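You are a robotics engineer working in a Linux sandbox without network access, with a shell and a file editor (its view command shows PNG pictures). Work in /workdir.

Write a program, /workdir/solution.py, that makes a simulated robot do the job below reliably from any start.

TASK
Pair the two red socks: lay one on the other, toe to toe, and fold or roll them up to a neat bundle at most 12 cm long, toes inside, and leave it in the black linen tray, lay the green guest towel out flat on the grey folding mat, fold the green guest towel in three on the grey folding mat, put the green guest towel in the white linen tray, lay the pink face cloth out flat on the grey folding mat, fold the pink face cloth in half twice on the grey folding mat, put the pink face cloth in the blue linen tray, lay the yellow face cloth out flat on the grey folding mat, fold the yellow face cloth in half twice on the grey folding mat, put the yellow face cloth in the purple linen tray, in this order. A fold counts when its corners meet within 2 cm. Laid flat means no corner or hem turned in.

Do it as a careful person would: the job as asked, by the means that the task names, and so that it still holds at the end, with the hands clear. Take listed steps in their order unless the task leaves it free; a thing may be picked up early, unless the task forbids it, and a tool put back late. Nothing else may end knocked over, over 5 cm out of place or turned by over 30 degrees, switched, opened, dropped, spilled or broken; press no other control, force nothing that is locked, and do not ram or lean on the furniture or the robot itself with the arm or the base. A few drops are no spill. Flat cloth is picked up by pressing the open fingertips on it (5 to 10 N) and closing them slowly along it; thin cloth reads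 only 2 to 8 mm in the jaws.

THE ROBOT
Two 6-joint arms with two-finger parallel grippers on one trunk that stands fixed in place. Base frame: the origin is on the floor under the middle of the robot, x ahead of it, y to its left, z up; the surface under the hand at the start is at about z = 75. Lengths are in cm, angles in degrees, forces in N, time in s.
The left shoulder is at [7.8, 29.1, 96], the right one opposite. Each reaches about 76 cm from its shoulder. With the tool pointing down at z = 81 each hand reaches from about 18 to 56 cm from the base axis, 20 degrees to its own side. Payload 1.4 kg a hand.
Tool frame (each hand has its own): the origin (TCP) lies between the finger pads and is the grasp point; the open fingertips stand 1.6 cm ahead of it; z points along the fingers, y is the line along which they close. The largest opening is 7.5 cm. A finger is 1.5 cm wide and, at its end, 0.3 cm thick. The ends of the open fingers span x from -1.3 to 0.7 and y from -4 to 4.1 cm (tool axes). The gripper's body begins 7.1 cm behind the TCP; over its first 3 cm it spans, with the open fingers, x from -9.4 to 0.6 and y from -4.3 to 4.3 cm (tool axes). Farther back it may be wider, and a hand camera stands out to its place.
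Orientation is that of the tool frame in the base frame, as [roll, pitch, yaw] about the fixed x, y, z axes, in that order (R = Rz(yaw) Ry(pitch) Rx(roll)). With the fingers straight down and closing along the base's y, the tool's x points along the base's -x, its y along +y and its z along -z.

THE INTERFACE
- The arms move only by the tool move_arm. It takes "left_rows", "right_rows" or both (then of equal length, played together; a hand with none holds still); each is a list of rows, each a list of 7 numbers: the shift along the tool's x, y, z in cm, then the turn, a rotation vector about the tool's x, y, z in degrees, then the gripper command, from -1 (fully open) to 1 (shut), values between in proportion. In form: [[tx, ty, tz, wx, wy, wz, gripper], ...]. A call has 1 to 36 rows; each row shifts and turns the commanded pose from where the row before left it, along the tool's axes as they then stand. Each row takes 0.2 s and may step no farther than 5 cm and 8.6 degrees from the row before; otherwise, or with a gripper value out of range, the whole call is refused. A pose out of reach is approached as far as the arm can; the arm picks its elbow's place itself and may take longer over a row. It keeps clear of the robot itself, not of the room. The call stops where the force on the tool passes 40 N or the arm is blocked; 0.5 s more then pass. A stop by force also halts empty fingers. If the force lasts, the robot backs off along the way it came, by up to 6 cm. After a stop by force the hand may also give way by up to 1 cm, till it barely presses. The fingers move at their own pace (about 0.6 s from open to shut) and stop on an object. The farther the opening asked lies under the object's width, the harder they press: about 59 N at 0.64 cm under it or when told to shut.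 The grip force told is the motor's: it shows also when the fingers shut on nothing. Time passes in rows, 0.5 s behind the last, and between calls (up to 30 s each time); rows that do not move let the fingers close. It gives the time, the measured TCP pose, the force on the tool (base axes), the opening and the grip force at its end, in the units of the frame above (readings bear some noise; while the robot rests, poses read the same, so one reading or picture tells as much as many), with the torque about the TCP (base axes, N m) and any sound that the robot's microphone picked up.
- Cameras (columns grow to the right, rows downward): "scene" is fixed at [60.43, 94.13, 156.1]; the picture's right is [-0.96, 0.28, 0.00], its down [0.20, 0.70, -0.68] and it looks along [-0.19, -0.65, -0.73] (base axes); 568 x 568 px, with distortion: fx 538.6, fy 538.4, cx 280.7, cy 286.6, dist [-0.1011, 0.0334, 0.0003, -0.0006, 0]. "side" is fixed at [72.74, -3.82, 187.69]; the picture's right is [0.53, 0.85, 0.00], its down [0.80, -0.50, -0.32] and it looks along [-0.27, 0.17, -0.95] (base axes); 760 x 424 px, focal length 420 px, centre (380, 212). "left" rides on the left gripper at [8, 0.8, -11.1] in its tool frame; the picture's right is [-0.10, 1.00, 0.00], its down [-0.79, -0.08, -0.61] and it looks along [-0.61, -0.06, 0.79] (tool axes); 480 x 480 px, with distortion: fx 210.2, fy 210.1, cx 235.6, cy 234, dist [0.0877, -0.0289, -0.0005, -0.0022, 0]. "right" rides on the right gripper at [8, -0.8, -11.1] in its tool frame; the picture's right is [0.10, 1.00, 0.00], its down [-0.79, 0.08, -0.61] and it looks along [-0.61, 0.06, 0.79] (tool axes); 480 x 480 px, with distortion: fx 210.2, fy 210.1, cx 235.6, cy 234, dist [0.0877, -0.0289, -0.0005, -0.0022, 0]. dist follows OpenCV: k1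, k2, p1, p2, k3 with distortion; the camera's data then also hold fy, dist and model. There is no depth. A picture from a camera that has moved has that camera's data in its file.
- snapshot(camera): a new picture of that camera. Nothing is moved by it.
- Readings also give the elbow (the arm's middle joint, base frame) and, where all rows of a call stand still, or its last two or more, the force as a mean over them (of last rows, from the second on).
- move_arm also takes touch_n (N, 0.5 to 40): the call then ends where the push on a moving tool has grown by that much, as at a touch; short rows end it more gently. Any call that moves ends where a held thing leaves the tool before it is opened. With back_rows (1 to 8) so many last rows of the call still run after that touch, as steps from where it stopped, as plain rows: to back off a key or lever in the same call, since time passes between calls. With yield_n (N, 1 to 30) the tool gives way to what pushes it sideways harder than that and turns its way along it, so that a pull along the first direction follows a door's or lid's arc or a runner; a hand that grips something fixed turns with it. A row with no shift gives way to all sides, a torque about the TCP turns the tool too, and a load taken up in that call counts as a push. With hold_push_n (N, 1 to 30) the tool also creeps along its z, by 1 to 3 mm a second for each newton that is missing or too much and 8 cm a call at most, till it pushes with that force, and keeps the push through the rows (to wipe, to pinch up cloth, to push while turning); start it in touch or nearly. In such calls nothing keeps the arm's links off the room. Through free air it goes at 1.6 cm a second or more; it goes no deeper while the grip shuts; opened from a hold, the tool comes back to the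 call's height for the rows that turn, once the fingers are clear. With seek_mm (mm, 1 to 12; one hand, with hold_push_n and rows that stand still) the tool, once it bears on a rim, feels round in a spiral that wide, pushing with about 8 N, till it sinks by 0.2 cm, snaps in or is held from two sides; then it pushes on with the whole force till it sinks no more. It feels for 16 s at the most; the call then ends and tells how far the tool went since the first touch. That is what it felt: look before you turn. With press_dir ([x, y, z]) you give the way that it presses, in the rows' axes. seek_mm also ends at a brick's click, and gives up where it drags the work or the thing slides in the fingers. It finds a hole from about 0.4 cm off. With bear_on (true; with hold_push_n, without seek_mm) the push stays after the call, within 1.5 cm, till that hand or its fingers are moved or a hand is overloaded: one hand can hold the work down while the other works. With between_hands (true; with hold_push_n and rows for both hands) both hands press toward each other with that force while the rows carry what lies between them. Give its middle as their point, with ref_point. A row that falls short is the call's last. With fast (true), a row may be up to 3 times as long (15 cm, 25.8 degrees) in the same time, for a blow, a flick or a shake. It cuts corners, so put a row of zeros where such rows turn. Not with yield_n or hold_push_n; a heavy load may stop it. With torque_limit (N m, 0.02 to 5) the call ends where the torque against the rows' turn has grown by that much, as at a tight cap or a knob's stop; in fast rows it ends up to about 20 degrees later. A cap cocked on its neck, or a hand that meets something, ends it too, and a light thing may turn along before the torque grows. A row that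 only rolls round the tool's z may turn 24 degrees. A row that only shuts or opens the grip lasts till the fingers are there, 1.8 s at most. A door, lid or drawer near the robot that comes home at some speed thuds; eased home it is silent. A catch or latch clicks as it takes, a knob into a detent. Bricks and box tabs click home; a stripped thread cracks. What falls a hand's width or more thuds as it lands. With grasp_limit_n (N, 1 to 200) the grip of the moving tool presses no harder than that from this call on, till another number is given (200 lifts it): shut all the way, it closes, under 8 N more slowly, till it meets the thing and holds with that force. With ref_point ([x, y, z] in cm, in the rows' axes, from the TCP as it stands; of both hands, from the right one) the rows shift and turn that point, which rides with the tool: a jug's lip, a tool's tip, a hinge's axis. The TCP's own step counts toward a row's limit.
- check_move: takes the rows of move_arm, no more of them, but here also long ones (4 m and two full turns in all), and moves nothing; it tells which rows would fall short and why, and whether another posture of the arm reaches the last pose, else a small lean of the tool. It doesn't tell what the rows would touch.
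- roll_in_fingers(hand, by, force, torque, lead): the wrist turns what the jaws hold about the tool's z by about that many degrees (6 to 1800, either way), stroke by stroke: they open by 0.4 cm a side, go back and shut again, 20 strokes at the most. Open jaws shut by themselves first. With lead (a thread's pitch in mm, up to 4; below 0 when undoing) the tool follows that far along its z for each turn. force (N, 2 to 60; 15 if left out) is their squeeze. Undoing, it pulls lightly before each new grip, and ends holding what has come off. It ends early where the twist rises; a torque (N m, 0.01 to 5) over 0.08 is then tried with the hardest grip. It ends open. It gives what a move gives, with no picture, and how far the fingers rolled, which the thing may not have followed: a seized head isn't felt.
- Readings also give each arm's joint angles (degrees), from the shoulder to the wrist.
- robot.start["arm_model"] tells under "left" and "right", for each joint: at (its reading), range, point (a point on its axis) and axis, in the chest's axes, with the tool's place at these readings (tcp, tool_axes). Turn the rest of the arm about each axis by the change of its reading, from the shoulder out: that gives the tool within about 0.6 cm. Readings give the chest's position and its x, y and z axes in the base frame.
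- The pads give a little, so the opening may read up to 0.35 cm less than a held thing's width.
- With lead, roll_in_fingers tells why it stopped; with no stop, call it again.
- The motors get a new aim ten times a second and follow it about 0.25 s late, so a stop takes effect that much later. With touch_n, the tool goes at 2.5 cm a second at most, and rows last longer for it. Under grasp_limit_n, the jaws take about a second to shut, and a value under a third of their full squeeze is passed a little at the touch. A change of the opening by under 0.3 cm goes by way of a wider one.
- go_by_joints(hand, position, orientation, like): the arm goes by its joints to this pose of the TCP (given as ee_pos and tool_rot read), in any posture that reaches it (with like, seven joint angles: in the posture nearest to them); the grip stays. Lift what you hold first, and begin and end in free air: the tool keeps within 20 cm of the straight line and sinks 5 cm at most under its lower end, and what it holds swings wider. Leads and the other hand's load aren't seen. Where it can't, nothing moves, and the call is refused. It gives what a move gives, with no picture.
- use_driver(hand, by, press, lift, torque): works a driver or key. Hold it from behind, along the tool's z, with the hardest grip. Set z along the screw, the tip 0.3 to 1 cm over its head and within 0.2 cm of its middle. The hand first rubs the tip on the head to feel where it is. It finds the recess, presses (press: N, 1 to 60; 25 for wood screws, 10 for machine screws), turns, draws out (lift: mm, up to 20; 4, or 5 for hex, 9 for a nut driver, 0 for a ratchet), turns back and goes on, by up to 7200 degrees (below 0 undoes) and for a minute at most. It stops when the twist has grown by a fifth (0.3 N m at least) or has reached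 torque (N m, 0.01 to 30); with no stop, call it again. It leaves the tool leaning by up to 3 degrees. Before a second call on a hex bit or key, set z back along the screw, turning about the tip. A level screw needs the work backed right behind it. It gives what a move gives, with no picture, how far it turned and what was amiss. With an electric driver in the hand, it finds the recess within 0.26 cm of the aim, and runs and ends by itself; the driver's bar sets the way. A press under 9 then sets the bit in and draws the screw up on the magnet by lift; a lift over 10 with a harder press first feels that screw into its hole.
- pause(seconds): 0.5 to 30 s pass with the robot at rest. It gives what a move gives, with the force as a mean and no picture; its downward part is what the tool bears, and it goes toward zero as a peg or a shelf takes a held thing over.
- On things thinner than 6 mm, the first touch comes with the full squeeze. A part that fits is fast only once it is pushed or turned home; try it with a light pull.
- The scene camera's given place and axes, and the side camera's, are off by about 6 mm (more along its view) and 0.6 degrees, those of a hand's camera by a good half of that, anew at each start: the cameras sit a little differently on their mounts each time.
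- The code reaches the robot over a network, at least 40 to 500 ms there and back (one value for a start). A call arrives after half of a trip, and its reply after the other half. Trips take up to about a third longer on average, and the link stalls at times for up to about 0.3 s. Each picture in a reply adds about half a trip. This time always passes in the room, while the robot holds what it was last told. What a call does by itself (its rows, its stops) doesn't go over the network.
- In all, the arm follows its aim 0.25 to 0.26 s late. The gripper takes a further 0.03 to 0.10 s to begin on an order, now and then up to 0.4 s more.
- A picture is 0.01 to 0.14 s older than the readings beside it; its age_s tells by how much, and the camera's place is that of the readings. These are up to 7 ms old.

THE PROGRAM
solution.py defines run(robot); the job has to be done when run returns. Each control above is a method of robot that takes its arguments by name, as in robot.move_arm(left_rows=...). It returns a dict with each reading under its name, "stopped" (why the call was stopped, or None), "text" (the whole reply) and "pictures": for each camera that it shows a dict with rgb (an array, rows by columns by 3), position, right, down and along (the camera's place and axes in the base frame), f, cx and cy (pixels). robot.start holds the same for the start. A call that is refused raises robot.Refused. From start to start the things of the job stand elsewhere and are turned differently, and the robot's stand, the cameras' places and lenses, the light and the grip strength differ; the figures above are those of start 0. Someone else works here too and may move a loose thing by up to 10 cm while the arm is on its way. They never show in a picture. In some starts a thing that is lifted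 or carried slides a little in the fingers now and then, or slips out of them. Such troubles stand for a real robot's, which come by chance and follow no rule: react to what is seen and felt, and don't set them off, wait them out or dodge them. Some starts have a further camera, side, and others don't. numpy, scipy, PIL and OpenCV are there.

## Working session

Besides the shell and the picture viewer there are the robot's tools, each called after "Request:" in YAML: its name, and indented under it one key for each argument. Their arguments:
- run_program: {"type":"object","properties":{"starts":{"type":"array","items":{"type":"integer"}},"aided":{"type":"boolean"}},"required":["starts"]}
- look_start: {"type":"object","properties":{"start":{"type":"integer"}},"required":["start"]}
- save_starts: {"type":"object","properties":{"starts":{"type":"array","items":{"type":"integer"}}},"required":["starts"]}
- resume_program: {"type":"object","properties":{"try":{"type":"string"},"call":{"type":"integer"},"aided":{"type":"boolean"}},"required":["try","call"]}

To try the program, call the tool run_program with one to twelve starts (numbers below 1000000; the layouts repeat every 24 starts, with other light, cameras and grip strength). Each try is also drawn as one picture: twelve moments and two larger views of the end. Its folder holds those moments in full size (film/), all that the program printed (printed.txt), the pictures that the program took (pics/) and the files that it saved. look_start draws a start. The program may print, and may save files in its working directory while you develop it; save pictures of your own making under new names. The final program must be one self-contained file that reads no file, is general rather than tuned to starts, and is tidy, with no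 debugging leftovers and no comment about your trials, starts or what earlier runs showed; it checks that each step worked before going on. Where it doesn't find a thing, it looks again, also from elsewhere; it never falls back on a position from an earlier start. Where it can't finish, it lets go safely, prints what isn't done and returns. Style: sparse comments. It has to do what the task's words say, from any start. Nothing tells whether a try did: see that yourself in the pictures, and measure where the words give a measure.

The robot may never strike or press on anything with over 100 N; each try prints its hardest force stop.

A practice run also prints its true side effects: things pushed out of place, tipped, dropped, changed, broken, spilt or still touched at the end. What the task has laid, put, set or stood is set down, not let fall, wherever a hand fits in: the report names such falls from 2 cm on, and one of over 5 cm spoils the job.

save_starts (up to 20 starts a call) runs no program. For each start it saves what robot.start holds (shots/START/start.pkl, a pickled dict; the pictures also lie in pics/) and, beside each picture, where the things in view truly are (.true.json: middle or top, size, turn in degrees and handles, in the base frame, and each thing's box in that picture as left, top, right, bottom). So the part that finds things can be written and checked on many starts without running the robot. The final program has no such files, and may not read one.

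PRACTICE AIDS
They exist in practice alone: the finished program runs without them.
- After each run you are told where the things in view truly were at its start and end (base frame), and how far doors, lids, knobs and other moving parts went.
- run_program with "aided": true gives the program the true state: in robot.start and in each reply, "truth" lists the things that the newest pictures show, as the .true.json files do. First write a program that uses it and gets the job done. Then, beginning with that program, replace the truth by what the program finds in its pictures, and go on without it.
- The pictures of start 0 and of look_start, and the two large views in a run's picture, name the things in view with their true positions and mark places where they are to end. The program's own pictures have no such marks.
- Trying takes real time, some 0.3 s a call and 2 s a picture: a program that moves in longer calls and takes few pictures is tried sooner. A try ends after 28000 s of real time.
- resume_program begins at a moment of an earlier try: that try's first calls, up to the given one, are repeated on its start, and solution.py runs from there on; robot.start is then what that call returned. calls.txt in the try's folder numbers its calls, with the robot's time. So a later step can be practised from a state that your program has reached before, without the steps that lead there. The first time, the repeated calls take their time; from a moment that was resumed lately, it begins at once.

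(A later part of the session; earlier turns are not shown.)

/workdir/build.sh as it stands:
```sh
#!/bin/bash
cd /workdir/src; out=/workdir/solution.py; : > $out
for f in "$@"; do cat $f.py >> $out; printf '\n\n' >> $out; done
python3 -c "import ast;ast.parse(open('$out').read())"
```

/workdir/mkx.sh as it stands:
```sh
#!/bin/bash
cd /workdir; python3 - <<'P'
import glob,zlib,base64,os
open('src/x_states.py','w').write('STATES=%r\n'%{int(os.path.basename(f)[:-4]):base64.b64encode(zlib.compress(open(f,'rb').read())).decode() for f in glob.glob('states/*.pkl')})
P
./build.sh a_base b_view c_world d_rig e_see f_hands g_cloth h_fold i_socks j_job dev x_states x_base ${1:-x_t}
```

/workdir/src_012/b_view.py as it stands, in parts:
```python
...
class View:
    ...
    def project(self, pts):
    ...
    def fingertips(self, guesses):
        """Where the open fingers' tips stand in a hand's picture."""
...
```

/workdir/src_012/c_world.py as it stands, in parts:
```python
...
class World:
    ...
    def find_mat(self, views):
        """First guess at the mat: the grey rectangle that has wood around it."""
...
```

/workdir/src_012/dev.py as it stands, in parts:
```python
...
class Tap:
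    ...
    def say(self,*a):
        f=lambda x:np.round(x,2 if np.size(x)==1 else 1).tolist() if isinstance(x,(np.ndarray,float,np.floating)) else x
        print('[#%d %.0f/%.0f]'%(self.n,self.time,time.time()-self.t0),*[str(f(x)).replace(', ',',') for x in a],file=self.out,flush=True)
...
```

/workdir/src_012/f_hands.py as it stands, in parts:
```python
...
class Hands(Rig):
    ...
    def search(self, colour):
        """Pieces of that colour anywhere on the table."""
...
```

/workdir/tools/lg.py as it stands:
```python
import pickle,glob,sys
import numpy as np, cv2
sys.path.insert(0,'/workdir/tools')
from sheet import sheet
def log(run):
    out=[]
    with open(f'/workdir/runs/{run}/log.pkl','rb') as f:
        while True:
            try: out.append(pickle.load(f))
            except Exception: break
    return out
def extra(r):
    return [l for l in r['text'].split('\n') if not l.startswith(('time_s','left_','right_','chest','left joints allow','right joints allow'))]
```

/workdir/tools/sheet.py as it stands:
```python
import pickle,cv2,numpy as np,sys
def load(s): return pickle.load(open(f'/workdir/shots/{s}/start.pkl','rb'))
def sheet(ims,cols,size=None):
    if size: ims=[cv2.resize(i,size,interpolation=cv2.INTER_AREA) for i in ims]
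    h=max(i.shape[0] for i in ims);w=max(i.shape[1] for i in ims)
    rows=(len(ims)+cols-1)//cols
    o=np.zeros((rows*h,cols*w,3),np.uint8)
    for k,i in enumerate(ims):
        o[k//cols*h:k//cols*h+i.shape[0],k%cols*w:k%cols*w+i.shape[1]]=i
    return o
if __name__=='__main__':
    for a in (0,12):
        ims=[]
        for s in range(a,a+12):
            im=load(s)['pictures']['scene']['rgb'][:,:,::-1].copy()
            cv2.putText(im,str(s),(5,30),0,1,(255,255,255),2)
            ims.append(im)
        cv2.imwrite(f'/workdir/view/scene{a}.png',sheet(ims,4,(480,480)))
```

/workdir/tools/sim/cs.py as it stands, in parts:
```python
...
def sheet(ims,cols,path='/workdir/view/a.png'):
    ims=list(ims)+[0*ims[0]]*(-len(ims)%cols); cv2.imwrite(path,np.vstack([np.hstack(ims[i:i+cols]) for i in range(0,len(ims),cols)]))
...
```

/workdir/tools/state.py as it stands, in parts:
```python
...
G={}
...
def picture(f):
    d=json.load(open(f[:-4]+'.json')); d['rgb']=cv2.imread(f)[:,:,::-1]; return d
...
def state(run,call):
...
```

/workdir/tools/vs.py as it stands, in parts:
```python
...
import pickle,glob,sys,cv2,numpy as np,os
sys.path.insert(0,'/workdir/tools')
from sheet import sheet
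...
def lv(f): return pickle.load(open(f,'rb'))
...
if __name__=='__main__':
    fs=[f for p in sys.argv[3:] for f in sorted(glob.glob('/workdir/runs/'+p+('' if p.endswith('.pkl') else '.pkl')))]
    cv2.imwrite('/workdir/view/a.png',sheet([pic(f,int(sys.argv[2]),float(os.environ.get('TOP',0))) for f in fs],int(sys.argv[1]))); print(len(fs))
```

Request:
resume_program:
  try: "012_start76"
  call: 66
  aided: true

```text
start 76: the program ran to its end; ended at 164 s after 9 calls; force stops 0; side effects: none; picture: runs/014_start76/film.png
truly, at the start (base frame, cm): linen sock top [70.8, 25.8, 75.4], turned -108.0 degrees; red sock middle [26.4, -6.8, 75.7], its own corners (two of the hem, then the upper outer ends) [[18.1, -18.8, 75.8], [32.3, -9.7, 75.8], [31.0, 7.7, 75.8], [25.4, 6.9, 76.0]], the middle of its top edge [25.0, -9.3, 75.4], 100% lying open; red sock middle [43.8, -9.3, 75.7], its own corners (two of the hem, then the upper outer ends) [[38.0, -22.6, 75.8], [50.2, -11.1, 75.8], [45.6, 5.8, 75.8], [40.2, 4.0, 76.0]], the middle of its top edge [42.9, -12.0, 75.4], 100% lying open; green guest towel middle [59.7, 0.3, 77.1], its own corners [[61.7, 6.8, 75.3], [69.2, 0.7, 75.7], [52.6, -10.5, 75.4], [47.9, 8.1, 75.6]], 31% lying open; grey folding mat top [34.0, -7.8, 75.3], turned 90.0 degrees; linen towel top [33.0, 23.7, 75.4], turned -90.0 degrees; pink face cloth middle [39.0, -41.2, 76.9], its own corners [[33.3, -33.3, 75.9], [36.5, -42.2, 75.3], [33.0, -51.6, 75.1], [38.4, -31.2, 75.4]], 33% lying open; linen pink top [26.0, 41.4, 75.4], turned -90.0 degrees; yellow face cloth middle [57.6, -28.4, 76.8], its own corners [[66.7, -23.5, 75.5], [63.3, -33.5, 75.3], [57.2, -40.6, 75.3], [59.4, -19.1, 75.3]], 33% lying open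; linen yellow top [43.7, 41.6, 75.4], turned -91.0 degrees; white linen tray middle [33.0, 23.7, 76.5], turned -90.0 degrees; blue linen tray middle [26.0, 41.4, 76.5], turned -90.0 degrees; purple linen tray middle [43.7, 41.6, 76.5], turned -91.0 degrees
truly, at the end (base frame, cm): linen sock top [70.8, 25.8, 75.4], turned -108.0 degrees; red sock middle [69.9, 25.4, 77.0], its own corners (two of the hem, then the upper outer ends) [[69.6, 26.1, 76.6], [64.5, 27.8, 76.9], [68.9, 28.9, 75.9], [68.7, 24.2, 75.9]], the middle of its top edge [66.9, 22.2, 75.7], 34% lying open; red sock middle [69.5, 25.7, 77.0], its own corners (two of the hem, then the upper outer ends) [[72.0, 25.5, 77.0], [66.4, 29.4, 77.2], [69.0, 28.8, 75.5], [68.6, 23.2, 75.5]], the middle of its top edge [65.7, 22.7, 77.3], 40% lying open; green guest towel middle [59.7, 0.3, 77.0], its own corners [[61.7, 6.8, 75.3], [69.2, 0.7, 75.7], [52.6, -10.5, 75.4], [48.0, 8.1, 75.6]], 31% lying open; grey folding mat top [34.0, -7.8, 75.3], turned 90.0 degrees; linen towel top [33.0, 23.7, 75.4], turned -90.0 degrees; pink face cloth middle [36.9, -0.5, 75.6], its own corners [[48.9, -13.2, 75.8], [24.8, -11.9, 76.8], [25.5, 12.5, 76.0], [49.9, 10.7, 75.6]], 99% lying open; linen pink top [26.0, 41.4, 75.4], turned -90.0 degrees; yellow face cloth middle [57.6, -28.4, 76.8], its own corners [[66.7, -23.5, 75.5], [63.3, -33.5, 75.3], [57.2, -40.6, 75.3], [59.4, -19.1, 75.3]], 33% lying open; linen yellow top [43.7, 41.6, 75.4], turned -91.0 degrees; white linen tray middle [33.0, 23.7, 76.5], turned -90.0 degrees; black linen tray middle [70.8, 25.8, 76.5], turned -108.0 degrees; purple linen tray middle [43.7, 41.6, 76.5], turned -91.0 degrees; blue linen tray middle [26.0, 41.4, 76.5], turned -90.0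 degrees
```

```bash
cd /workdir; ls -ld --time-style=full-iso runs/01[34]* runs/01[34]*/say.txt; cat runs/01[34]*/say.txt | cut -c1-300
```

```text
drwxr-xr-x 5 agent agent 4096 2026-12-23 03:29:21.548385820 +0000 runs/013_start74
-rw-r--r-- 1 agent agent 1349 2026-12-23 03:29:05.159413482 +0000 runs/013_start74/say.txt
drwxr-xr-x 5 agent agent 4096 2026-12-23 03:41:15.820415947 +0000 runs/014_start76
-rw-r--r-- 1 agent agent  720 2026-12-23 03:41:01.424415340 +0000 runs/014_start76/say.txt
[#4 157/9] SEE flat [[45.8,-24.7,75.6],[22.1,-22.3,75.6],[23.7,1.2,76.9],[47.4,-0.0,75.6]] [23.4,24.4,24.2,24.2] 76.9
[#4 157/9] cost 1.01 right [43.4,-21.8] [24.9,-19.3] 85.52 left [44.9,-3.0] [26.4,-1.4] -94.48
[#6 162/19] close right [0.0,-0.5] 0.0 yaw/lean 85.52 4.0
[#7 162/20] close left [0.3,-0.1] 0.0 yaw/lean -94.48 21.36
[#8 166/31] down [45.0,-22.4,75.6] [-1.0,0.6,2.8] [46.7,-3.5,75.8] [-0.4,-0.5,3.1]
[#9 170/55] shut [43.6,-22.4,75.7] [0.6,0.7,5.8] 0.54 13.6 [45.2,-3.5,75.9] [-0.8,1.1,5.3] 0.6 10.8
[#11 170/58] PEEK shut [[45.0,-24.0,75.8],[22.7,-22.7,75.6],[24.3,1.3,76.8],[46.4,-0.9,76.0]] left [45.3,-3.5,75.8] 0.6 [-0.8,1.1,5.3] right [43.6,-22.4,75.7] 0.54 [0.6,0.7,5.8]
[#14 173/75] PEEK near [[26.5,-22.2,77.9],[22.7,-22.7,75.6],[24.3,1.3,76.8],[28.2,0.7,78.4]] left [27.2,-1.5,78.2] 0.55 [1.0,-0.4,0.3] right [25.3,-20.0,78.5] 0.53 [1.2,-0.3,0.6]
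[#17 175/86] PEEK end [[26.1,-22.0,76.6],[22.5,-22.8,75.6],[24.3,1.3,76.7],[27.7,1.1,76.7]] left [26.8,-1.4,76.5] 0.55 [0.1,-0.2,3.4] right [24.9,-19.8,76.8] 0.54 [-0.9,-0.9,1.0]
[#20 177/99] PEEK open [[23.9,-21.8,78.7],[23.0,-22.8,75.6],[25.0,1.6,75.9],[25.2,1.8,77.4]] left [26.7,-1.4,76.4] 3.55 [-0.0,-0.6,1.0] right [24.7,-19.8,76.8] 3.51 [0.2,0.1,0.0]
[#23 184/119] SEE half [[22.2,-22.2,76.9],[22.9,-22.7,75.6],[25.0,1.6,76.2],[24.9,2.0,77.4]] [24.6,12.1,24.6,11.3] 77.5
[#4 153/9] SEE flat [[47.4,-13.3,75.8],[23.3,-11.5,76.9],[23.9,12.4,75.9],[48.1,11.3,75.6]] [24.5,24.7,24.6,24.3] 76.9
[#4 153/9] cost 8.58 right [45.1,-12.0] [26.2,-10.6] 88.44 left [45.7,9.7] [27.1,11.1] -91.56
[#6 158/16] close right [-0.1,0.0] 0.0 yaw/lean 88.44 8.06
[#7 158/17] close left [-0.5,0.3] 0.0 yaw/lean -91.56 8.06
[#8 162/26]    ! stopped in row 4 (left hand): the held thing left the tool; the commanded pose is now the measured one
[#9 164/31] ABORT Traceback (most recent call last):
  File "solution.py",line 1899,in run
    try: trial(f,tap)
         ~~~~~^^^^^^^
  File "solution.py",line 1910,in trial
    assert f.pinch(o,grips); f.peek('shut',HANDS)
           ~~~~~~~^^^^^^^^^
AssertionError
```

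```bash
cd /workdir; export OMP_NUM_THREADS=1; cat > tools/pk.py <<'E'
"""pk.py COLS SIZE globs: hand-camera pictures cropped about the fingertips, upright"""
import sys; sys.path.insert(0,'/workdir/tools')
from vs import *
ims=[]; size=int(sys.argv[2]); H=int(os.environ.get('H',90))
for f in [f for p in sys.argv[3:] for f in sorted(glob.glob('/workdir/runs/'+p+'.pkl'))]:
    d=lv(f); v=d['views'][0]; im=v['rgb'][:,:,::-1]
    if v['name'] in('left','right'): im=im[max(0,250-H):250+H,236-H:236+H]
    im=(255*(cv2.resize(im,(size,size),interpolation=cv2.INTER_CUBIC)/255.)**0.75).astype(np.uint8)
    cv2.putText(im,f.split('/')[-3][:3]+' '+os.path.basename(f)[:-4]+' '+v['name'],(4,14),0,0.45,(0,255,255),1); ims.append(im)
cv2.imwrite('/workdir/view/a.png',sheet(ims,int(sys.argv[1]))); print(len(ims))
E
ls runs/013_start74/v; H=110 python3 tools/pk.py 4 380 '013_start74/v/*_[sneo][hepn]*'
```

```text
001_yellow.pkl
002_close.pkl
003_close.pkl
004_shut.pkl
005_shut.pkl
006_near.pkl
007_near.pkl
008_end.pkl
009_end.pkl
010_open.pkl
011_open.pkl
012_yellow.pkl
8
```

View /workdir/view/a.png

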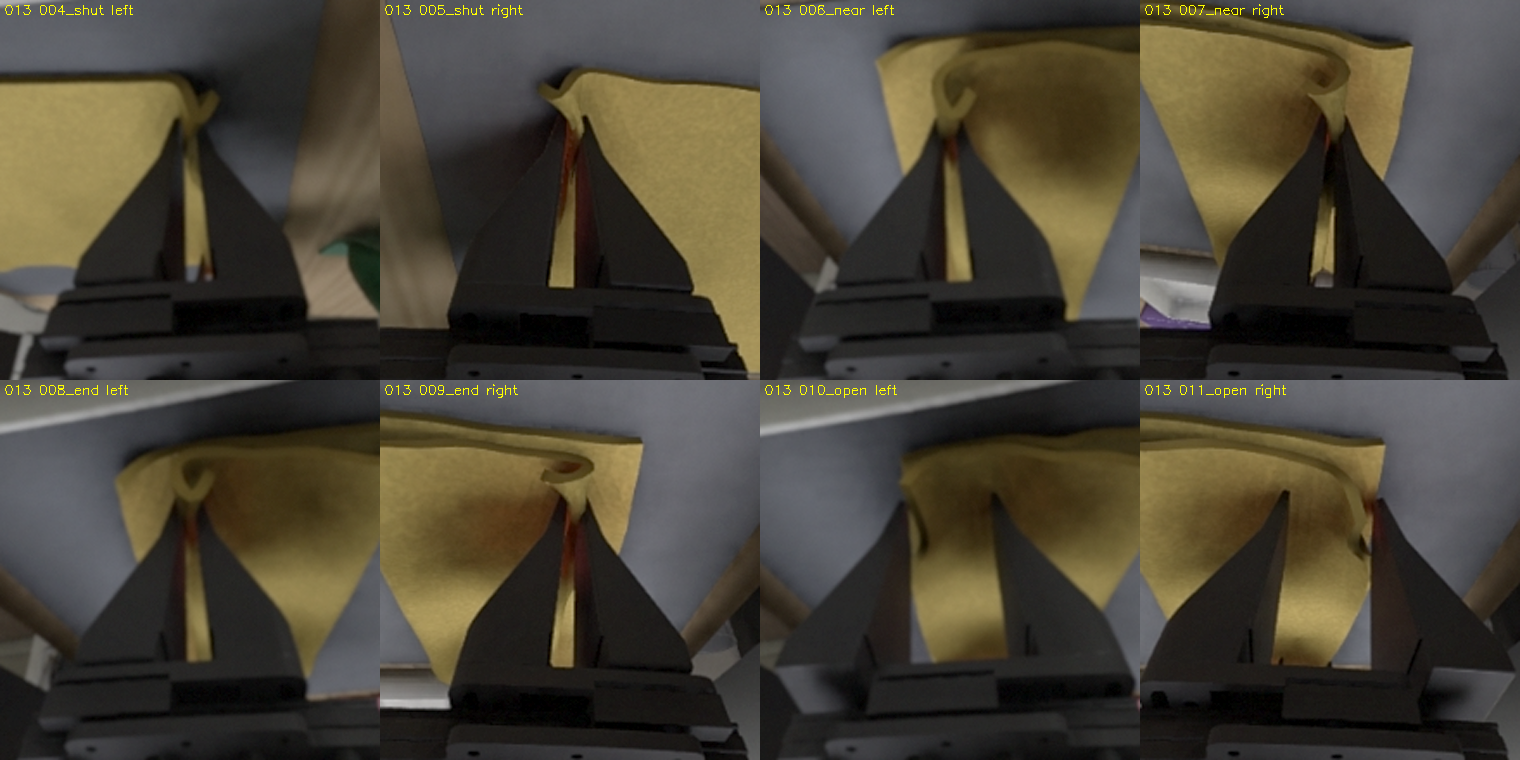

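```bash
cd /workdir; export OMP_NUM_THREADS=1
grep -h '   !' runs/012_start*/say.txt | grep -v 012_start73 | sed 's/.*! //; s/[0-9.]\+/N/g' | cut -c1-110 | sort | uniq -c | sort -rn | head -20; echo; grep -B3 -A2 "left the tool" runs/012_start{74,76,77,62,43}/say.txt | cut -c1-190 | head -70
```

```text
     78 stopped in row N (left hand): the force on the tool passed its limit at N N (the readings are from after the s
     23 right hand out of reach: row N (row N: the arm can't take that pose from this posture; short by N cm and N deg
     22 stopped in row N (right hand): the held thing left the tool; the commanded pose is now the measured one
     22 right hand out of reach: row N (row N: the arm would meet the other arm; short by N cm and N degrees)
     21 stopped in row N (right hand): the force on the tool passed its limit at N N (the readings are from after the 
     16 stopped in row N (left hand): the held thing left the tool; the commanded pose is now the measured one
      4 left hand out of reach: row N (row N: the arm would meet the other arm; short by N cm and N degrees) | right h
      2 left hand out of reach: row N (row N: the arm would meet the other arm; short by N cm and N degrees)
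      1 right hand out of reach: row N (row N: the arm would meet the other arm; short by N cm and N degrees) | stoppe
      1 left hand out of reach: row N (row N: the arm would meet the robot's body; short by N cm and N degrees)
      1 heard: thud

runs/012_start74/say.txt-[#132 304/1190] hold left [38.5,-26.5] 69.25 55.75 right [33.8,-37.9] 234.43 0.57
runs/012_start74/say.txt-[#134 310/1200] close left [0.8,0.0] 0.009999999776482582 yaw/lean -20.75 41.16
runs/012_start74/say.txt-[#135 310/1202] close right [-0.3,0.0] 0.0 yaw/lean -35.57 4.0
runs/012_start74/say.txt:[#136 314/1220]    ! stopped in row 4 (right hand): the held thing left the tool; the commanded pose is now the measured one
runs/012_start74/say.txt-[#139 322/1238] NOTE flat None [13.0,16.9,13.9,15.7] misfit 3.94 off 11.51 err None 0.33 79.8 [[40.1,-24.0,76.6],[32.2,-25.0,77.4],[34.1,-39.3,75.6],[39.5,-23.9,76.0
runs/012_start74/say.txt-[#139 322/1238]    cand [(0.21,4.3),(0.56,9.5),(0.31,0.1),(0.63,0.4),(0.37,5.2)]
--
runs/012_start74/say.txt-[#149 347/1306] close left [0.3,-0.9] 0.029999999329447746 yaw/lean -95.17 14.55
runs/012_start74/say.txt-[#150 347/1307] close right [0.1,0.1] 0.009999999776482582 yaw/lean 6.69 4.0
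runs/012_start74/say.txt-[#151 351/1319] down [41.0,-7.6,75.8] [-1.5,1.5,4.0] [27.4,-20.8,76.0] [0.8,1.2,15.9]
runs/012_start74/say.txt:[#152 355/1335]    ! stopped in row 7 (left hand): the held thing left the tool; the commanded pose is now the measured one
runs/012_start74/say.txt-[#152 355/1335] shut [40.6,-7.6,76.1] [2.0,-1.7,1.3] 1.81 0.2 [27.3,-20.5,76.5] [-0.3,-0.2,4.1] 1.37 4.4
runs/012_start74/say.txt-[#155 362/1350] NOTE flat None [27.4,13.5,23.9,12.4] misfit 6.17 off 12.12 err None 0.43 77.9 [[39.3,0.5,75.9],[30.9,0.4,76.8],[26.7,-17.1,75.6],[33.3,-8.9,75.6]]
--
runs/012_start74/say.txt-[#233 563/1901] close left [0.0,-0.5] 0.029999999329447746 yaw/lean 47.08 21.36
runs/012_start74/say.txt-[#234 563/1902] close right [-0.3,0.1] 0.009999999776482582 yaw/lean -0.05 4.0
runs/012_start74/say.txt-[#235 565/1906] down [19.9,-17.3,76.1] [1.5,5.0,7.7] [33.5,-35.8,75.8] [0.9,0.4,11.3]
runs/012_start74/say.txt:[#236 570/1924]    ! stopped in row 8 (right hand): the held thing left the tool; the commanded pose is now the measured one
runs/012_start74/say.txt-[#236 570/1924] shut [21.0,-19.0,76.4] [0.3,-0.3,0.8] 0.64 2.1 [33.2,-34.6,76.0] [-0.2,-0.5,2.5] 0.66 0.1
runs/012_start74/say.txt-[#239 577/1937] NOTE flat None [24.4,23.4,23.6,23.8] misfit 7.44 off 1.07 err None 0.85 78.2 [[36.7,-16.1,76.1],[32.9,-36.2,76.5],[17.8,-18.6,75.6],[36.4,-2.4,75.6]]
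--
runs/012_start74/say.txt-[#298 718/2275] down [39.8,-14.6,76.3] [-4.3,5.1,10.4] [34.5,-20.0,76.2] [0.7,-0.1,16.5]
runs/012_start74/say.txt-[#299 722/2294] shut [38.5,-14.9,76.7] [-2.3,3.4,4.8] 0.62 10.3 [34.6,-19.3,76.6] [1.2,-3.4,6.1] 1.84 6.3
runs/012_start74/say.txt-[#301 729/2326] taut 4.63 0.56 1.1
runs/012_start74/say.txt:[#302 734/2352]    ! right hand out of reach: row 19 (row 19: the arm would meet the other arm; short by 0.7 cm and 1.0 degrees) | stopped in row 20 (left hand): the
runs/012_start74/say.txt-[#303 735/2356]    ! left hand out of reach: row 1 (row 1: the arm would meet the other arm; short by 1.4 cm and 1.0 degrees) | right hand out of reach: row 1 (row 1
runs/012_start74/say.txt-[#303 735/2356] UPSET stopped in row 2 (left hand): the arm was blocked (hand on the other arm); the commanded pose is now the measured one
--
runs/012_start74/say.txt-[#423 1000/3064] close right [0.1,0.3] 0.0 yaw/lean 7.47 13.0
runs/012_start74/say.txt-[#424 1003/3071] down [27.8,-26.0,76.0] [2.7,-4.9,21.7]
runs/012_start74/say.txt-[#425 1006/3081] shut [27.8,-25.3,76.0] [1.6,-2.3,9.3] 1.98 7.5
runs/012_start74/say.txt:[#426 1008/3085]    ! stopped in row 4 (right hand): the held thing left the tool; the commanded pose is now the measured one
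runs/012_start74/say.txt-[#427 1010/3088] over [-0.1,-0.1,0.0] [-1.3,-0.6,0.9] 0.0
runs/012_start74/say.txt-[#430 1015/3095] NOTE quarter False [12.8,24.1,12.6,24.7] misfit 0.82 off 12.41 err 24.72 0.56 77.6 [[21.7,-27.9,75.6],[24.2,-27.4,75.6],[20.6,-3.2,75.6],[18.8,-4.2,
--
runs/012_start74/say.txt-[#457 1084/3305] close left [0.1,-0.1] 0.0 yaw/lean -47.98 4.0
runs/012_start74/say.txt-[#458 1084/3306] close right [0.0,-0.1] 0.0 yaw/lean -107.28 14.55
runs/012_start74/say.txt-[#459 1087/3315] down [33.8,-1.0,75.7] [-1.9,0.7,4.3] [33.9,-22.2,76.1] [-0.7,-6.5,16.6]
runs/012_start74/say.txt:[#460 1091/3333]    ! stopped in row 7 (right hand): the held thing left the tool; the commanded pose is now the measured one
runs/012_start74/say.txt-[#460 1091/3333] shut [33.1,-1.5,75.9] [2.0,0.3,2.3] 1.44 0.2 [33.2,-21.7,76.5] [-0.4,-1.3,1.7] 1.41 1.9
runs/012_start74/say.txt-[#463 1098/3346] NOTE flat None [13.5,24.7,12.7,24.1] misfit 0.76 off 11.83 err None 0.55 77.2 [[34.5,-23.7,76.2],[32.8,-23.0,76.7],[31.7,0.7,76.2],[34.4,0.3,75.6]]
--
runs/012_start74/say.txt-[#476 1136/3460] close left [0.0,0.0] 0.0 yaw/lean -41.34 4.0
runs/012_start74/say.txt-[#477 1136/3462] close right [-0.1,-0.3] 0.0 yaw/lean -96.14 4.0
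runs/012_start74/say.txt-[#478 1139/3469] down [34.9,-0.4,75.6] [1.5,-3.1,2.2] [34.2,-21.5,75.9] [0.2,-2.3,8.9]
runs/012_start74/say.txt:[#479 1143/3483]    ! stopped in row 7 (right hand): the held thing left the tool; the commanded pose is now the measured one
runs/012_start74/say.txt-[#479 1143/3483] shut [34.4,-1.0,75.7] [-0.4,0.5,1.4] 1.69 0.2 [33.9,-21.4,76.2] [0.9,-0.5,2.4] 1.73 1.9
runs/012_start74/say.txt-[#482 1149/3497] NOTE flat None [25.3,13.1,24.0,13.9] misfit 0.72 off 11.43 err None 0.59 77.4 [[35.5,-23.2,76.4],[32.8,-22.6,76.6],[31.5,1.8,76.2],[36.0,0.8,75.6]]
--
runs/012_start76/say.txt-[#319 775/2267] close left [0.0,-0.6] 0.009999999776482582 yaw/lean -35.62 8.06
runs/012_start76/say.txt-[#320 775/2268] close right [0.1,2.0] 0.029999999329447746 yaw/lean 49.28 32.22
runs/012_start76/say.txt-[#321 778/2277] down [49.3,9.9,75.9] [1.0,-1.8,7.3] [38.6,11.4,76.0] [-3.3,-3.0,10.4]
runs/012_start76/say.txt:[#322 782/2297]    ! stopped in row 8 (right hand): the held thing left the tool; the commanded pose is now the measured one
runs/012_start76/say.txt-[#322 782/2297] shut [48.9,9.7,76.1] [-0.2,-0.4,1.7] 0.74 1.8 [39.9,11.0,76.6] [0.2,-0.5,1.2] 0.58 1.8
runs/012_start76/say.txt-[#326 792/2320]    cand [(0.29,5.7),(0.47,0.2),(0.32,3.9),(0.41,0.1)]
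--
runs/012_start76/say.txt-[#356 877/2553] close left [-0.5,-0.6] 0.029999999329447746 yaw/lean -82.65 4.0
runs/012_start76/say.txt-[#357 877/2554] close right [-0.1,0.3] 0.0 yaw/lean -10.65 4.0
runs/012_start76/say.txt-[#358 879/2559] down [25.1,-9.9,76.4] [-1.6,0.3,8.7] [33.5,-29.8,75.5] [-0.9,-0.3,2.9]
runs/012_start76/say.txt:[#359 882/2572]    ! stopped in row 6 (left hand): the held thing left the tool; the commanded pose is now the measured one
runs/012_start76/say.txt-[#359 882/2572] shut [25.9,-9.9,76.9] [0.3,-1.2,3.9] 2.1 2.2 [33.6,-29.0,75.5] [-0.6,-1.3,2.7] 2.19 0.1
runs/012_start76/say.txt-[#362 889/2587] NOTE flat None [13.3,24.2,11.4,25.7] misfit 6.15 off 13.1 err None 0.37 79.1 [[33.4,-30.5,75.6],[32.0,-8.3,78.9],[34.5,-2.0,75.9],[29.7,-7.2,75.6]]
--
runs/012_start76/say.txt-[#372 916/2651] close left [-1.0,-0.6] 0.05000000074505806 yaw/lean -61.2 4.0
runs/012_start76/say.txt-[#373 916/2652] close right [-0.3,0.4] 0.0 yaw/lean 10.34 4.0
runs/012_start76/say.txt-[#374 919/2661] down [41.2,11.0,75.8] [0.7,-2.1,5.2] [38.4,-14.5,75.7] [1.7,1.2,4.7]
runs/012_start76/say.txt:[#375 923/2679]    ! stopped in row 7 (left hand): the held thing left the tool; the commanded pose is now the measured one
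runs/012_start76/say.txt-[#375 923/2679] shut [40.7,10.8,75.9] [1.8,-0.6,1.9] 1.77 2.7 [38.3,-14.1,75.9] [2.2,1.4,2.3] 1.73 0.1
runs/012_start76/say.txt-[#380 933/2698] NOTE flat None [30.3,16.2,29.3,12.1] misfit 8.6 off 12.36 err None 0.49 79.0 [[37.7,-16.8,76.7],[29.3,5.3,76.2],[40.6,13.9,76.4],[26.8,-4.8,76.8]]
--
```

```bash
cd /workdir; export OMP_NUM_THREADS=1; cat runs/012_start46/say.txt | cut -c1-200; ls runs/012_start46/pics; python3 - <<'E'
import sys; sys.path.insert(0,'tools')
from state import *
from sheet import sheet
ims=[]
for f in sorted(glob.glob('runs/012_start46/pics/*scene.png')):
    v=G['View']('scene',picture(f)); w=G['World'](); print(f,w.find_mat([v]),w.x[:3]); 
    c=v.project(np.array([[34,7,75.3],[34,-25,75],[60,20,75.]])).astype(int); print([v.rgb[y,x].tolist() for x,y in c],[np.round(v.ch[y,x],2).tolist() for x,y in c])
    ims.append(v.rgb[:,:,::-1].copy())
cv2.imwrite('view/a.png',sheet(ims,2))
E
```

```text
[#4 4/10] ABORT Traceback (most recent call last):
  File "solution.py",line 1930,in run
    f.get_bearings()
    ~~~~~~~~~~~~~~^^
  File "solution.py",line 952,in get_bearings
    raise Failed("can't find the grey folding mat")
<run_path>.Failed: can't find the grey folding mat

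000_left.json
000_left.png
000_right.json
000_right.png
000_scene.json
000_scene.png
000_side.json
000_side.png
002_scene.json
002_scene.png
003_left.json
003_left.png
004_right.json
004_right.png
runs/012_start46/pics/000_scene.png 0.11626788973808289 [ 66.  -13.5  -2. ]
[[90, 76, 67], [134, 72, 66], [66, 63, 34]] [[0.15000000596046448, -0.28999999165534973, 0.09000000357627869], [0.5899999737739563, -0.25, 0.03999999910593033], [0.03999999910593033, -0.6600000262260437, 0.05000000074505806]]
runs/012_start46/pics/002_scene.png 0.1112181693315506 [ 66.  -13.5   0. ]
[[101, 84, 76], [163, 89, 81], [81, 77, 46]] [[0.17000000178813934, -0.2800000011920929, 0.07999999821186066], [0.5799999833106995, -0.27000001072883606, 0.12999999523162842], [0.05000000074505806, -0.6200000047683716, 0.09000000357627869]]
```

View /workdir/view/a.png

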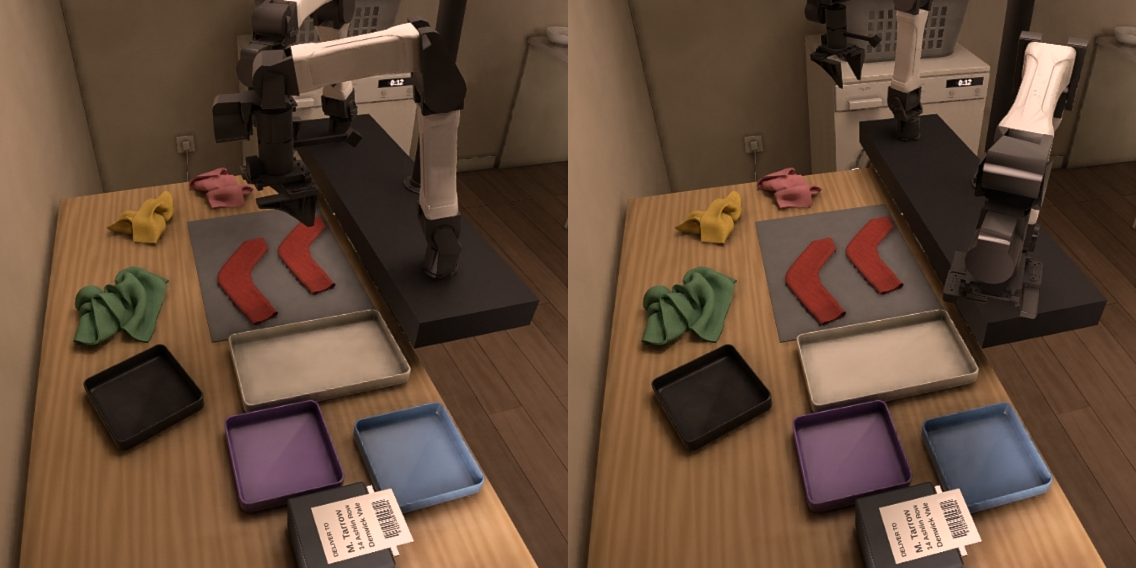

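```bash
cd /workdir; export OMP_NUM_THREADS=1; cat > tools/lay.py <<'E'
import sys,glob,re
for f in sorted(glob.glob('/workdir/runs/%s_start*/say.txt'%sys.argv[1])):
    out=[]; cur=None
    for l in open(f):
        m=re.match(r'\[#(\d+) (\d+)/(\d+)\] +(\S+) ?(.*)',l)
        if not m: continue
        n,t,_,w,rest=m.groups(); t=int(t)
        if w=='JOB' and 'socks' not in rest: cur=[t,'',rest[:3],n]
        elif cur and w=='hold': cur[1]+=' 2' if 'left' in rest and 'right' in rest else ' 1'
        elif cur and w=='NOTE' and rest.startswith('flat'):
            o=re.search(r'err None (\S+)',rest); cur[1]+='(%s)'%o.group(1)[-2:] if o else ''
        elif cur and w=='!' and 'left the tool' in rest: cur[1]+='x'
        elif cur and w=='!' and 'force' in rest: cur[1]+='F'
        elif cur and w=='clear': cur[1]+=' C'
        elif cur and w in('PLAN','UPSET','FAILED','ABORT'): out.append('   #%s %s %ds%s %s'%(cur[3],cur[2],t-cur[0],cur[1],'' if w=='PLAN' else w)); cur=None
    print(f.split('/')[-2]); print('\n'.join(o[:260] for o in out))
E
python3 tools/lay.py 012
```

```text
012_start41
   #152 yel 15s(35) 1F UPSET
   #163 yel 55s CF Cx 1F UPSET
   #195 yel 48s CFFFFFFF C 1F UPSET
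   #231 yel 13s C FAILED
   #243 yel 11sF C FAILED
012_start43
   #40 pin 91s(24) 2x(28) 1(41) 2(.0) 
   #108 pin 210s 2(54) 2(.5) 2(34) 2(.4) 1(53) 2(55) 2(.0) 
   #199 pin 105s 2(56) 2(.0) 2(.0) 
   #285 pin 190s 2(28) 1(43) 2(49) 2(64) 2(88) 2(98) 
   #402 pin 171s 2(.4) 2(86) 2(87) 2x(89) 2(.0) 
   #483 pin 360s 2(52) 2(51) 2(54) 2(67) 1(55) 2(78) 2(73) 2(69) 2(77) 1(59) 2x(59) 1(.7) 2 ABORT
012_start46

012_start62
   #40 yel 114s(34) 1(51) 2(53) 2(81) 2(.0) 
   #99 yel 70s 2(57) 2(.0) 
   #160 yel 93s 2(29) 2(37) 2(.0) 
   #231 yel 314s 1x(.3) 2F(33) 2x(32) 1(33) 2(31) 2(.5) 2(56) 2x(.6) 2(82) 1(59) 2(86) 2(.0) 
   #394 yel 101s 2x 1(36) 1(49) 2(.0) 
   #451 yel 177s 2(28) 2(26) 2(57) 2(78) 1(51) 2(.0) 
   #598 yel 35s 2(33) 2 ABORT
012_start72
   #42 gre 251s(22) 1(47) 2(51) 2x(51) 1(52) 1(45) 2(.5) 2(44) 2(38) 2(.0) 
   #163 gre 320s 2(36) 2(.5) 2(85) 2(55) 1(49) 2x(.5) 1(47) 2(58) 2(84) 2x(84) 2(.0) 
   #292 gre 33s 2(.0) 
   #310 gre 293s 2x 1(67) 2(.9) 2(91) 2(48) 2(89) 2x(.9) 1(41) 2(63) 2(64) 2(.0) 
   #445 gre 38s 2(99) 
   #480 gre 335s 2(47) 2(45) 1(49) 2(46) 2(48) 2x(49) 2(29) 1x(34) 2F(34) 2(51) 2(68) 2(99) 
   #633 gre 23s 2 ABORT
012_start73
   #43 pin 77sFFFF(26) 1FFFF(26) 1FFFF(26) 1FFFF(26) 1FFFF(26) 1FFFF(26) 1FFFF(26) 1FFFF(26) 1FFFF(26) 1FFFF(26) 1FFFF(26) 1FFFF(26) 1FFFF(26) 1FFFF(26) 1F ABORT
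012_start74
   #42 yel 63s(32) 1(.6) 2(99) 
   #111 yel 359s 2(26) 1(.3) 2x(33) 1(42) 2x(43) 2(58) 2(59) 2(.6) 2(57) 2(57) 2(39) 2(77) 1(.8) 2x(85) 2(99) 
   #292 yel 29s 2x UPSET
   #309 yel 193s 2 1(37) 1(39) 2(51) 2(67) 2(.7) 2(.0) 
   #431 yel 181s 2(53) 2(58) 2x(55) 2(59) 2x(59) 2(59) 2(.0) 
   #530 yel 125s 2(38) 2(28) 2(59) 2(.0) 
   #599 yel 15s 2 ABORT
012_start75

012_start76
   #42 pin 55s(33) 1(55) 2(.0) 
   #76 pin 309s 2 2(55) 2(52) 2(55) 2(58) 1(66) 2(52) 2(83) 2(99) 2(99) 2(.0) 
   #227 pin 158s 2(43) 2(59) 1(69) 2(83) 2(.0) 
   #313 pin 291s 2x 1(52) 2(54) 1(38) 2x(37) 1(48) 2x(49) 2(45) 2(47) 2x(47) 1(.5) 2(.0) 
   #459 pin 127s 2(37) 2(35) 2(75) 2(99) 
   #532 pin 101s 2(55) 2(53) 2(.0) 
   #599 pin 79s 1(57) 2(.8) 2 ABORT
012_start77
   #42 yel 70s(31) 2(75) 2(.0) 
   #121 yel 230s 2(39) 2(37) 2(52) 2(52) 1(49) 2(48) 2(53) 2(99) 
   #254 yel 277s 2 2(29) 1(.5) 2(53) 2(53) 2x(53) 2(52) 2(55) 1(45) 2(.6) 2(.0) 
   #415 yel 301s 2 2(34) 2(88) 2(43) 2(84) 1(45) 2(45) 1(47) 2(92) 2x(92) 2(.0) 2(.0) 
   #598 yel 75s 1(37) 2(51) 2 ABORT
012_start81
   #40 gre 139s(33) 1(47) 2(87) 2(93) 2(98) 
   #122 gre 946s 2(51) 2(94) 2(96) 2(56) 1(54) 2x(52) 1(47) 1(46) 2(46) 2(62) 2x(63) 2(45) 1(42) 2F(41) 2(42) 1(43) 2(82) 2(.7) 2(57) 2(54) 1(.6) 2(56) 2(43) 2(.4) 2(41) 1(.6) 2(95) 2(94) 2(94) 2x FAILED
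   #451 gre 203s 2(95) 2(95) 2(95) 2(55) 2(78) 2(92) 2 ABORT
012_start84
   #42 gre 132s(33) 1(55) 2(57) 2(97) 2(.0) 
   #138 gre 266s 2(46) 2x(47) 2(55) 2(46) 2(38) 1x(38) 1(46) 2(97) 2(.0) 
   #288 gre 660s 2(27) 2(44) 2(47) 2(59) 1(46) 1(47) 2(92) 2(82) 2(45) 2(45) 1(41) 2(63) 2(66) 2(43) 2(55) 1(55) 2x(55) 2(42) 2x(42) 1(43) 2(48) 2(92) 2(.0) 
   #566 gre 61s 2(53) 2 ABORT
```

```bash
cd /workdir; export OMP_NUM_THREADS=1; ls runs/012_start81/v | grep green | tr '\n' ' '; TOP=26 GAM=1 python3 tools/vs.py 7 250 '012_start81/v/*green'
```

```text
013_green.pkl 015_green.pkl 018_green.pkl 021_green.pkl 024_green.pkl 027_green.pkl 031_green.pkl 032_green.pkl 035_green.pkl 038_green.pkl 041_green.pkl 044_green.pkl 046_green.pkl 049_green.pkl 051_green.pkl 053_green.pkl 056_green.pkl 059_green.pkl 062_green.pkl 065_green.pkl 067_green.pkl 070_green.pkl 073_green.pkl 075_green.pkl 078_green.pkl 081_green.pkl 084_green.pkl 087_green.pkl 089_green.pkl 092_green.pkl 095_green.pkl 098_green.pkl 101_green.pkl 103_green.pkl 106_green.pkl 109_green.pkl 112_green.pkl 115_green.pkl 118_green.pkl 121_green.pkl 124_green.pkl 127_green.pkl 130_green.pkl 133_green.pkl 44
```

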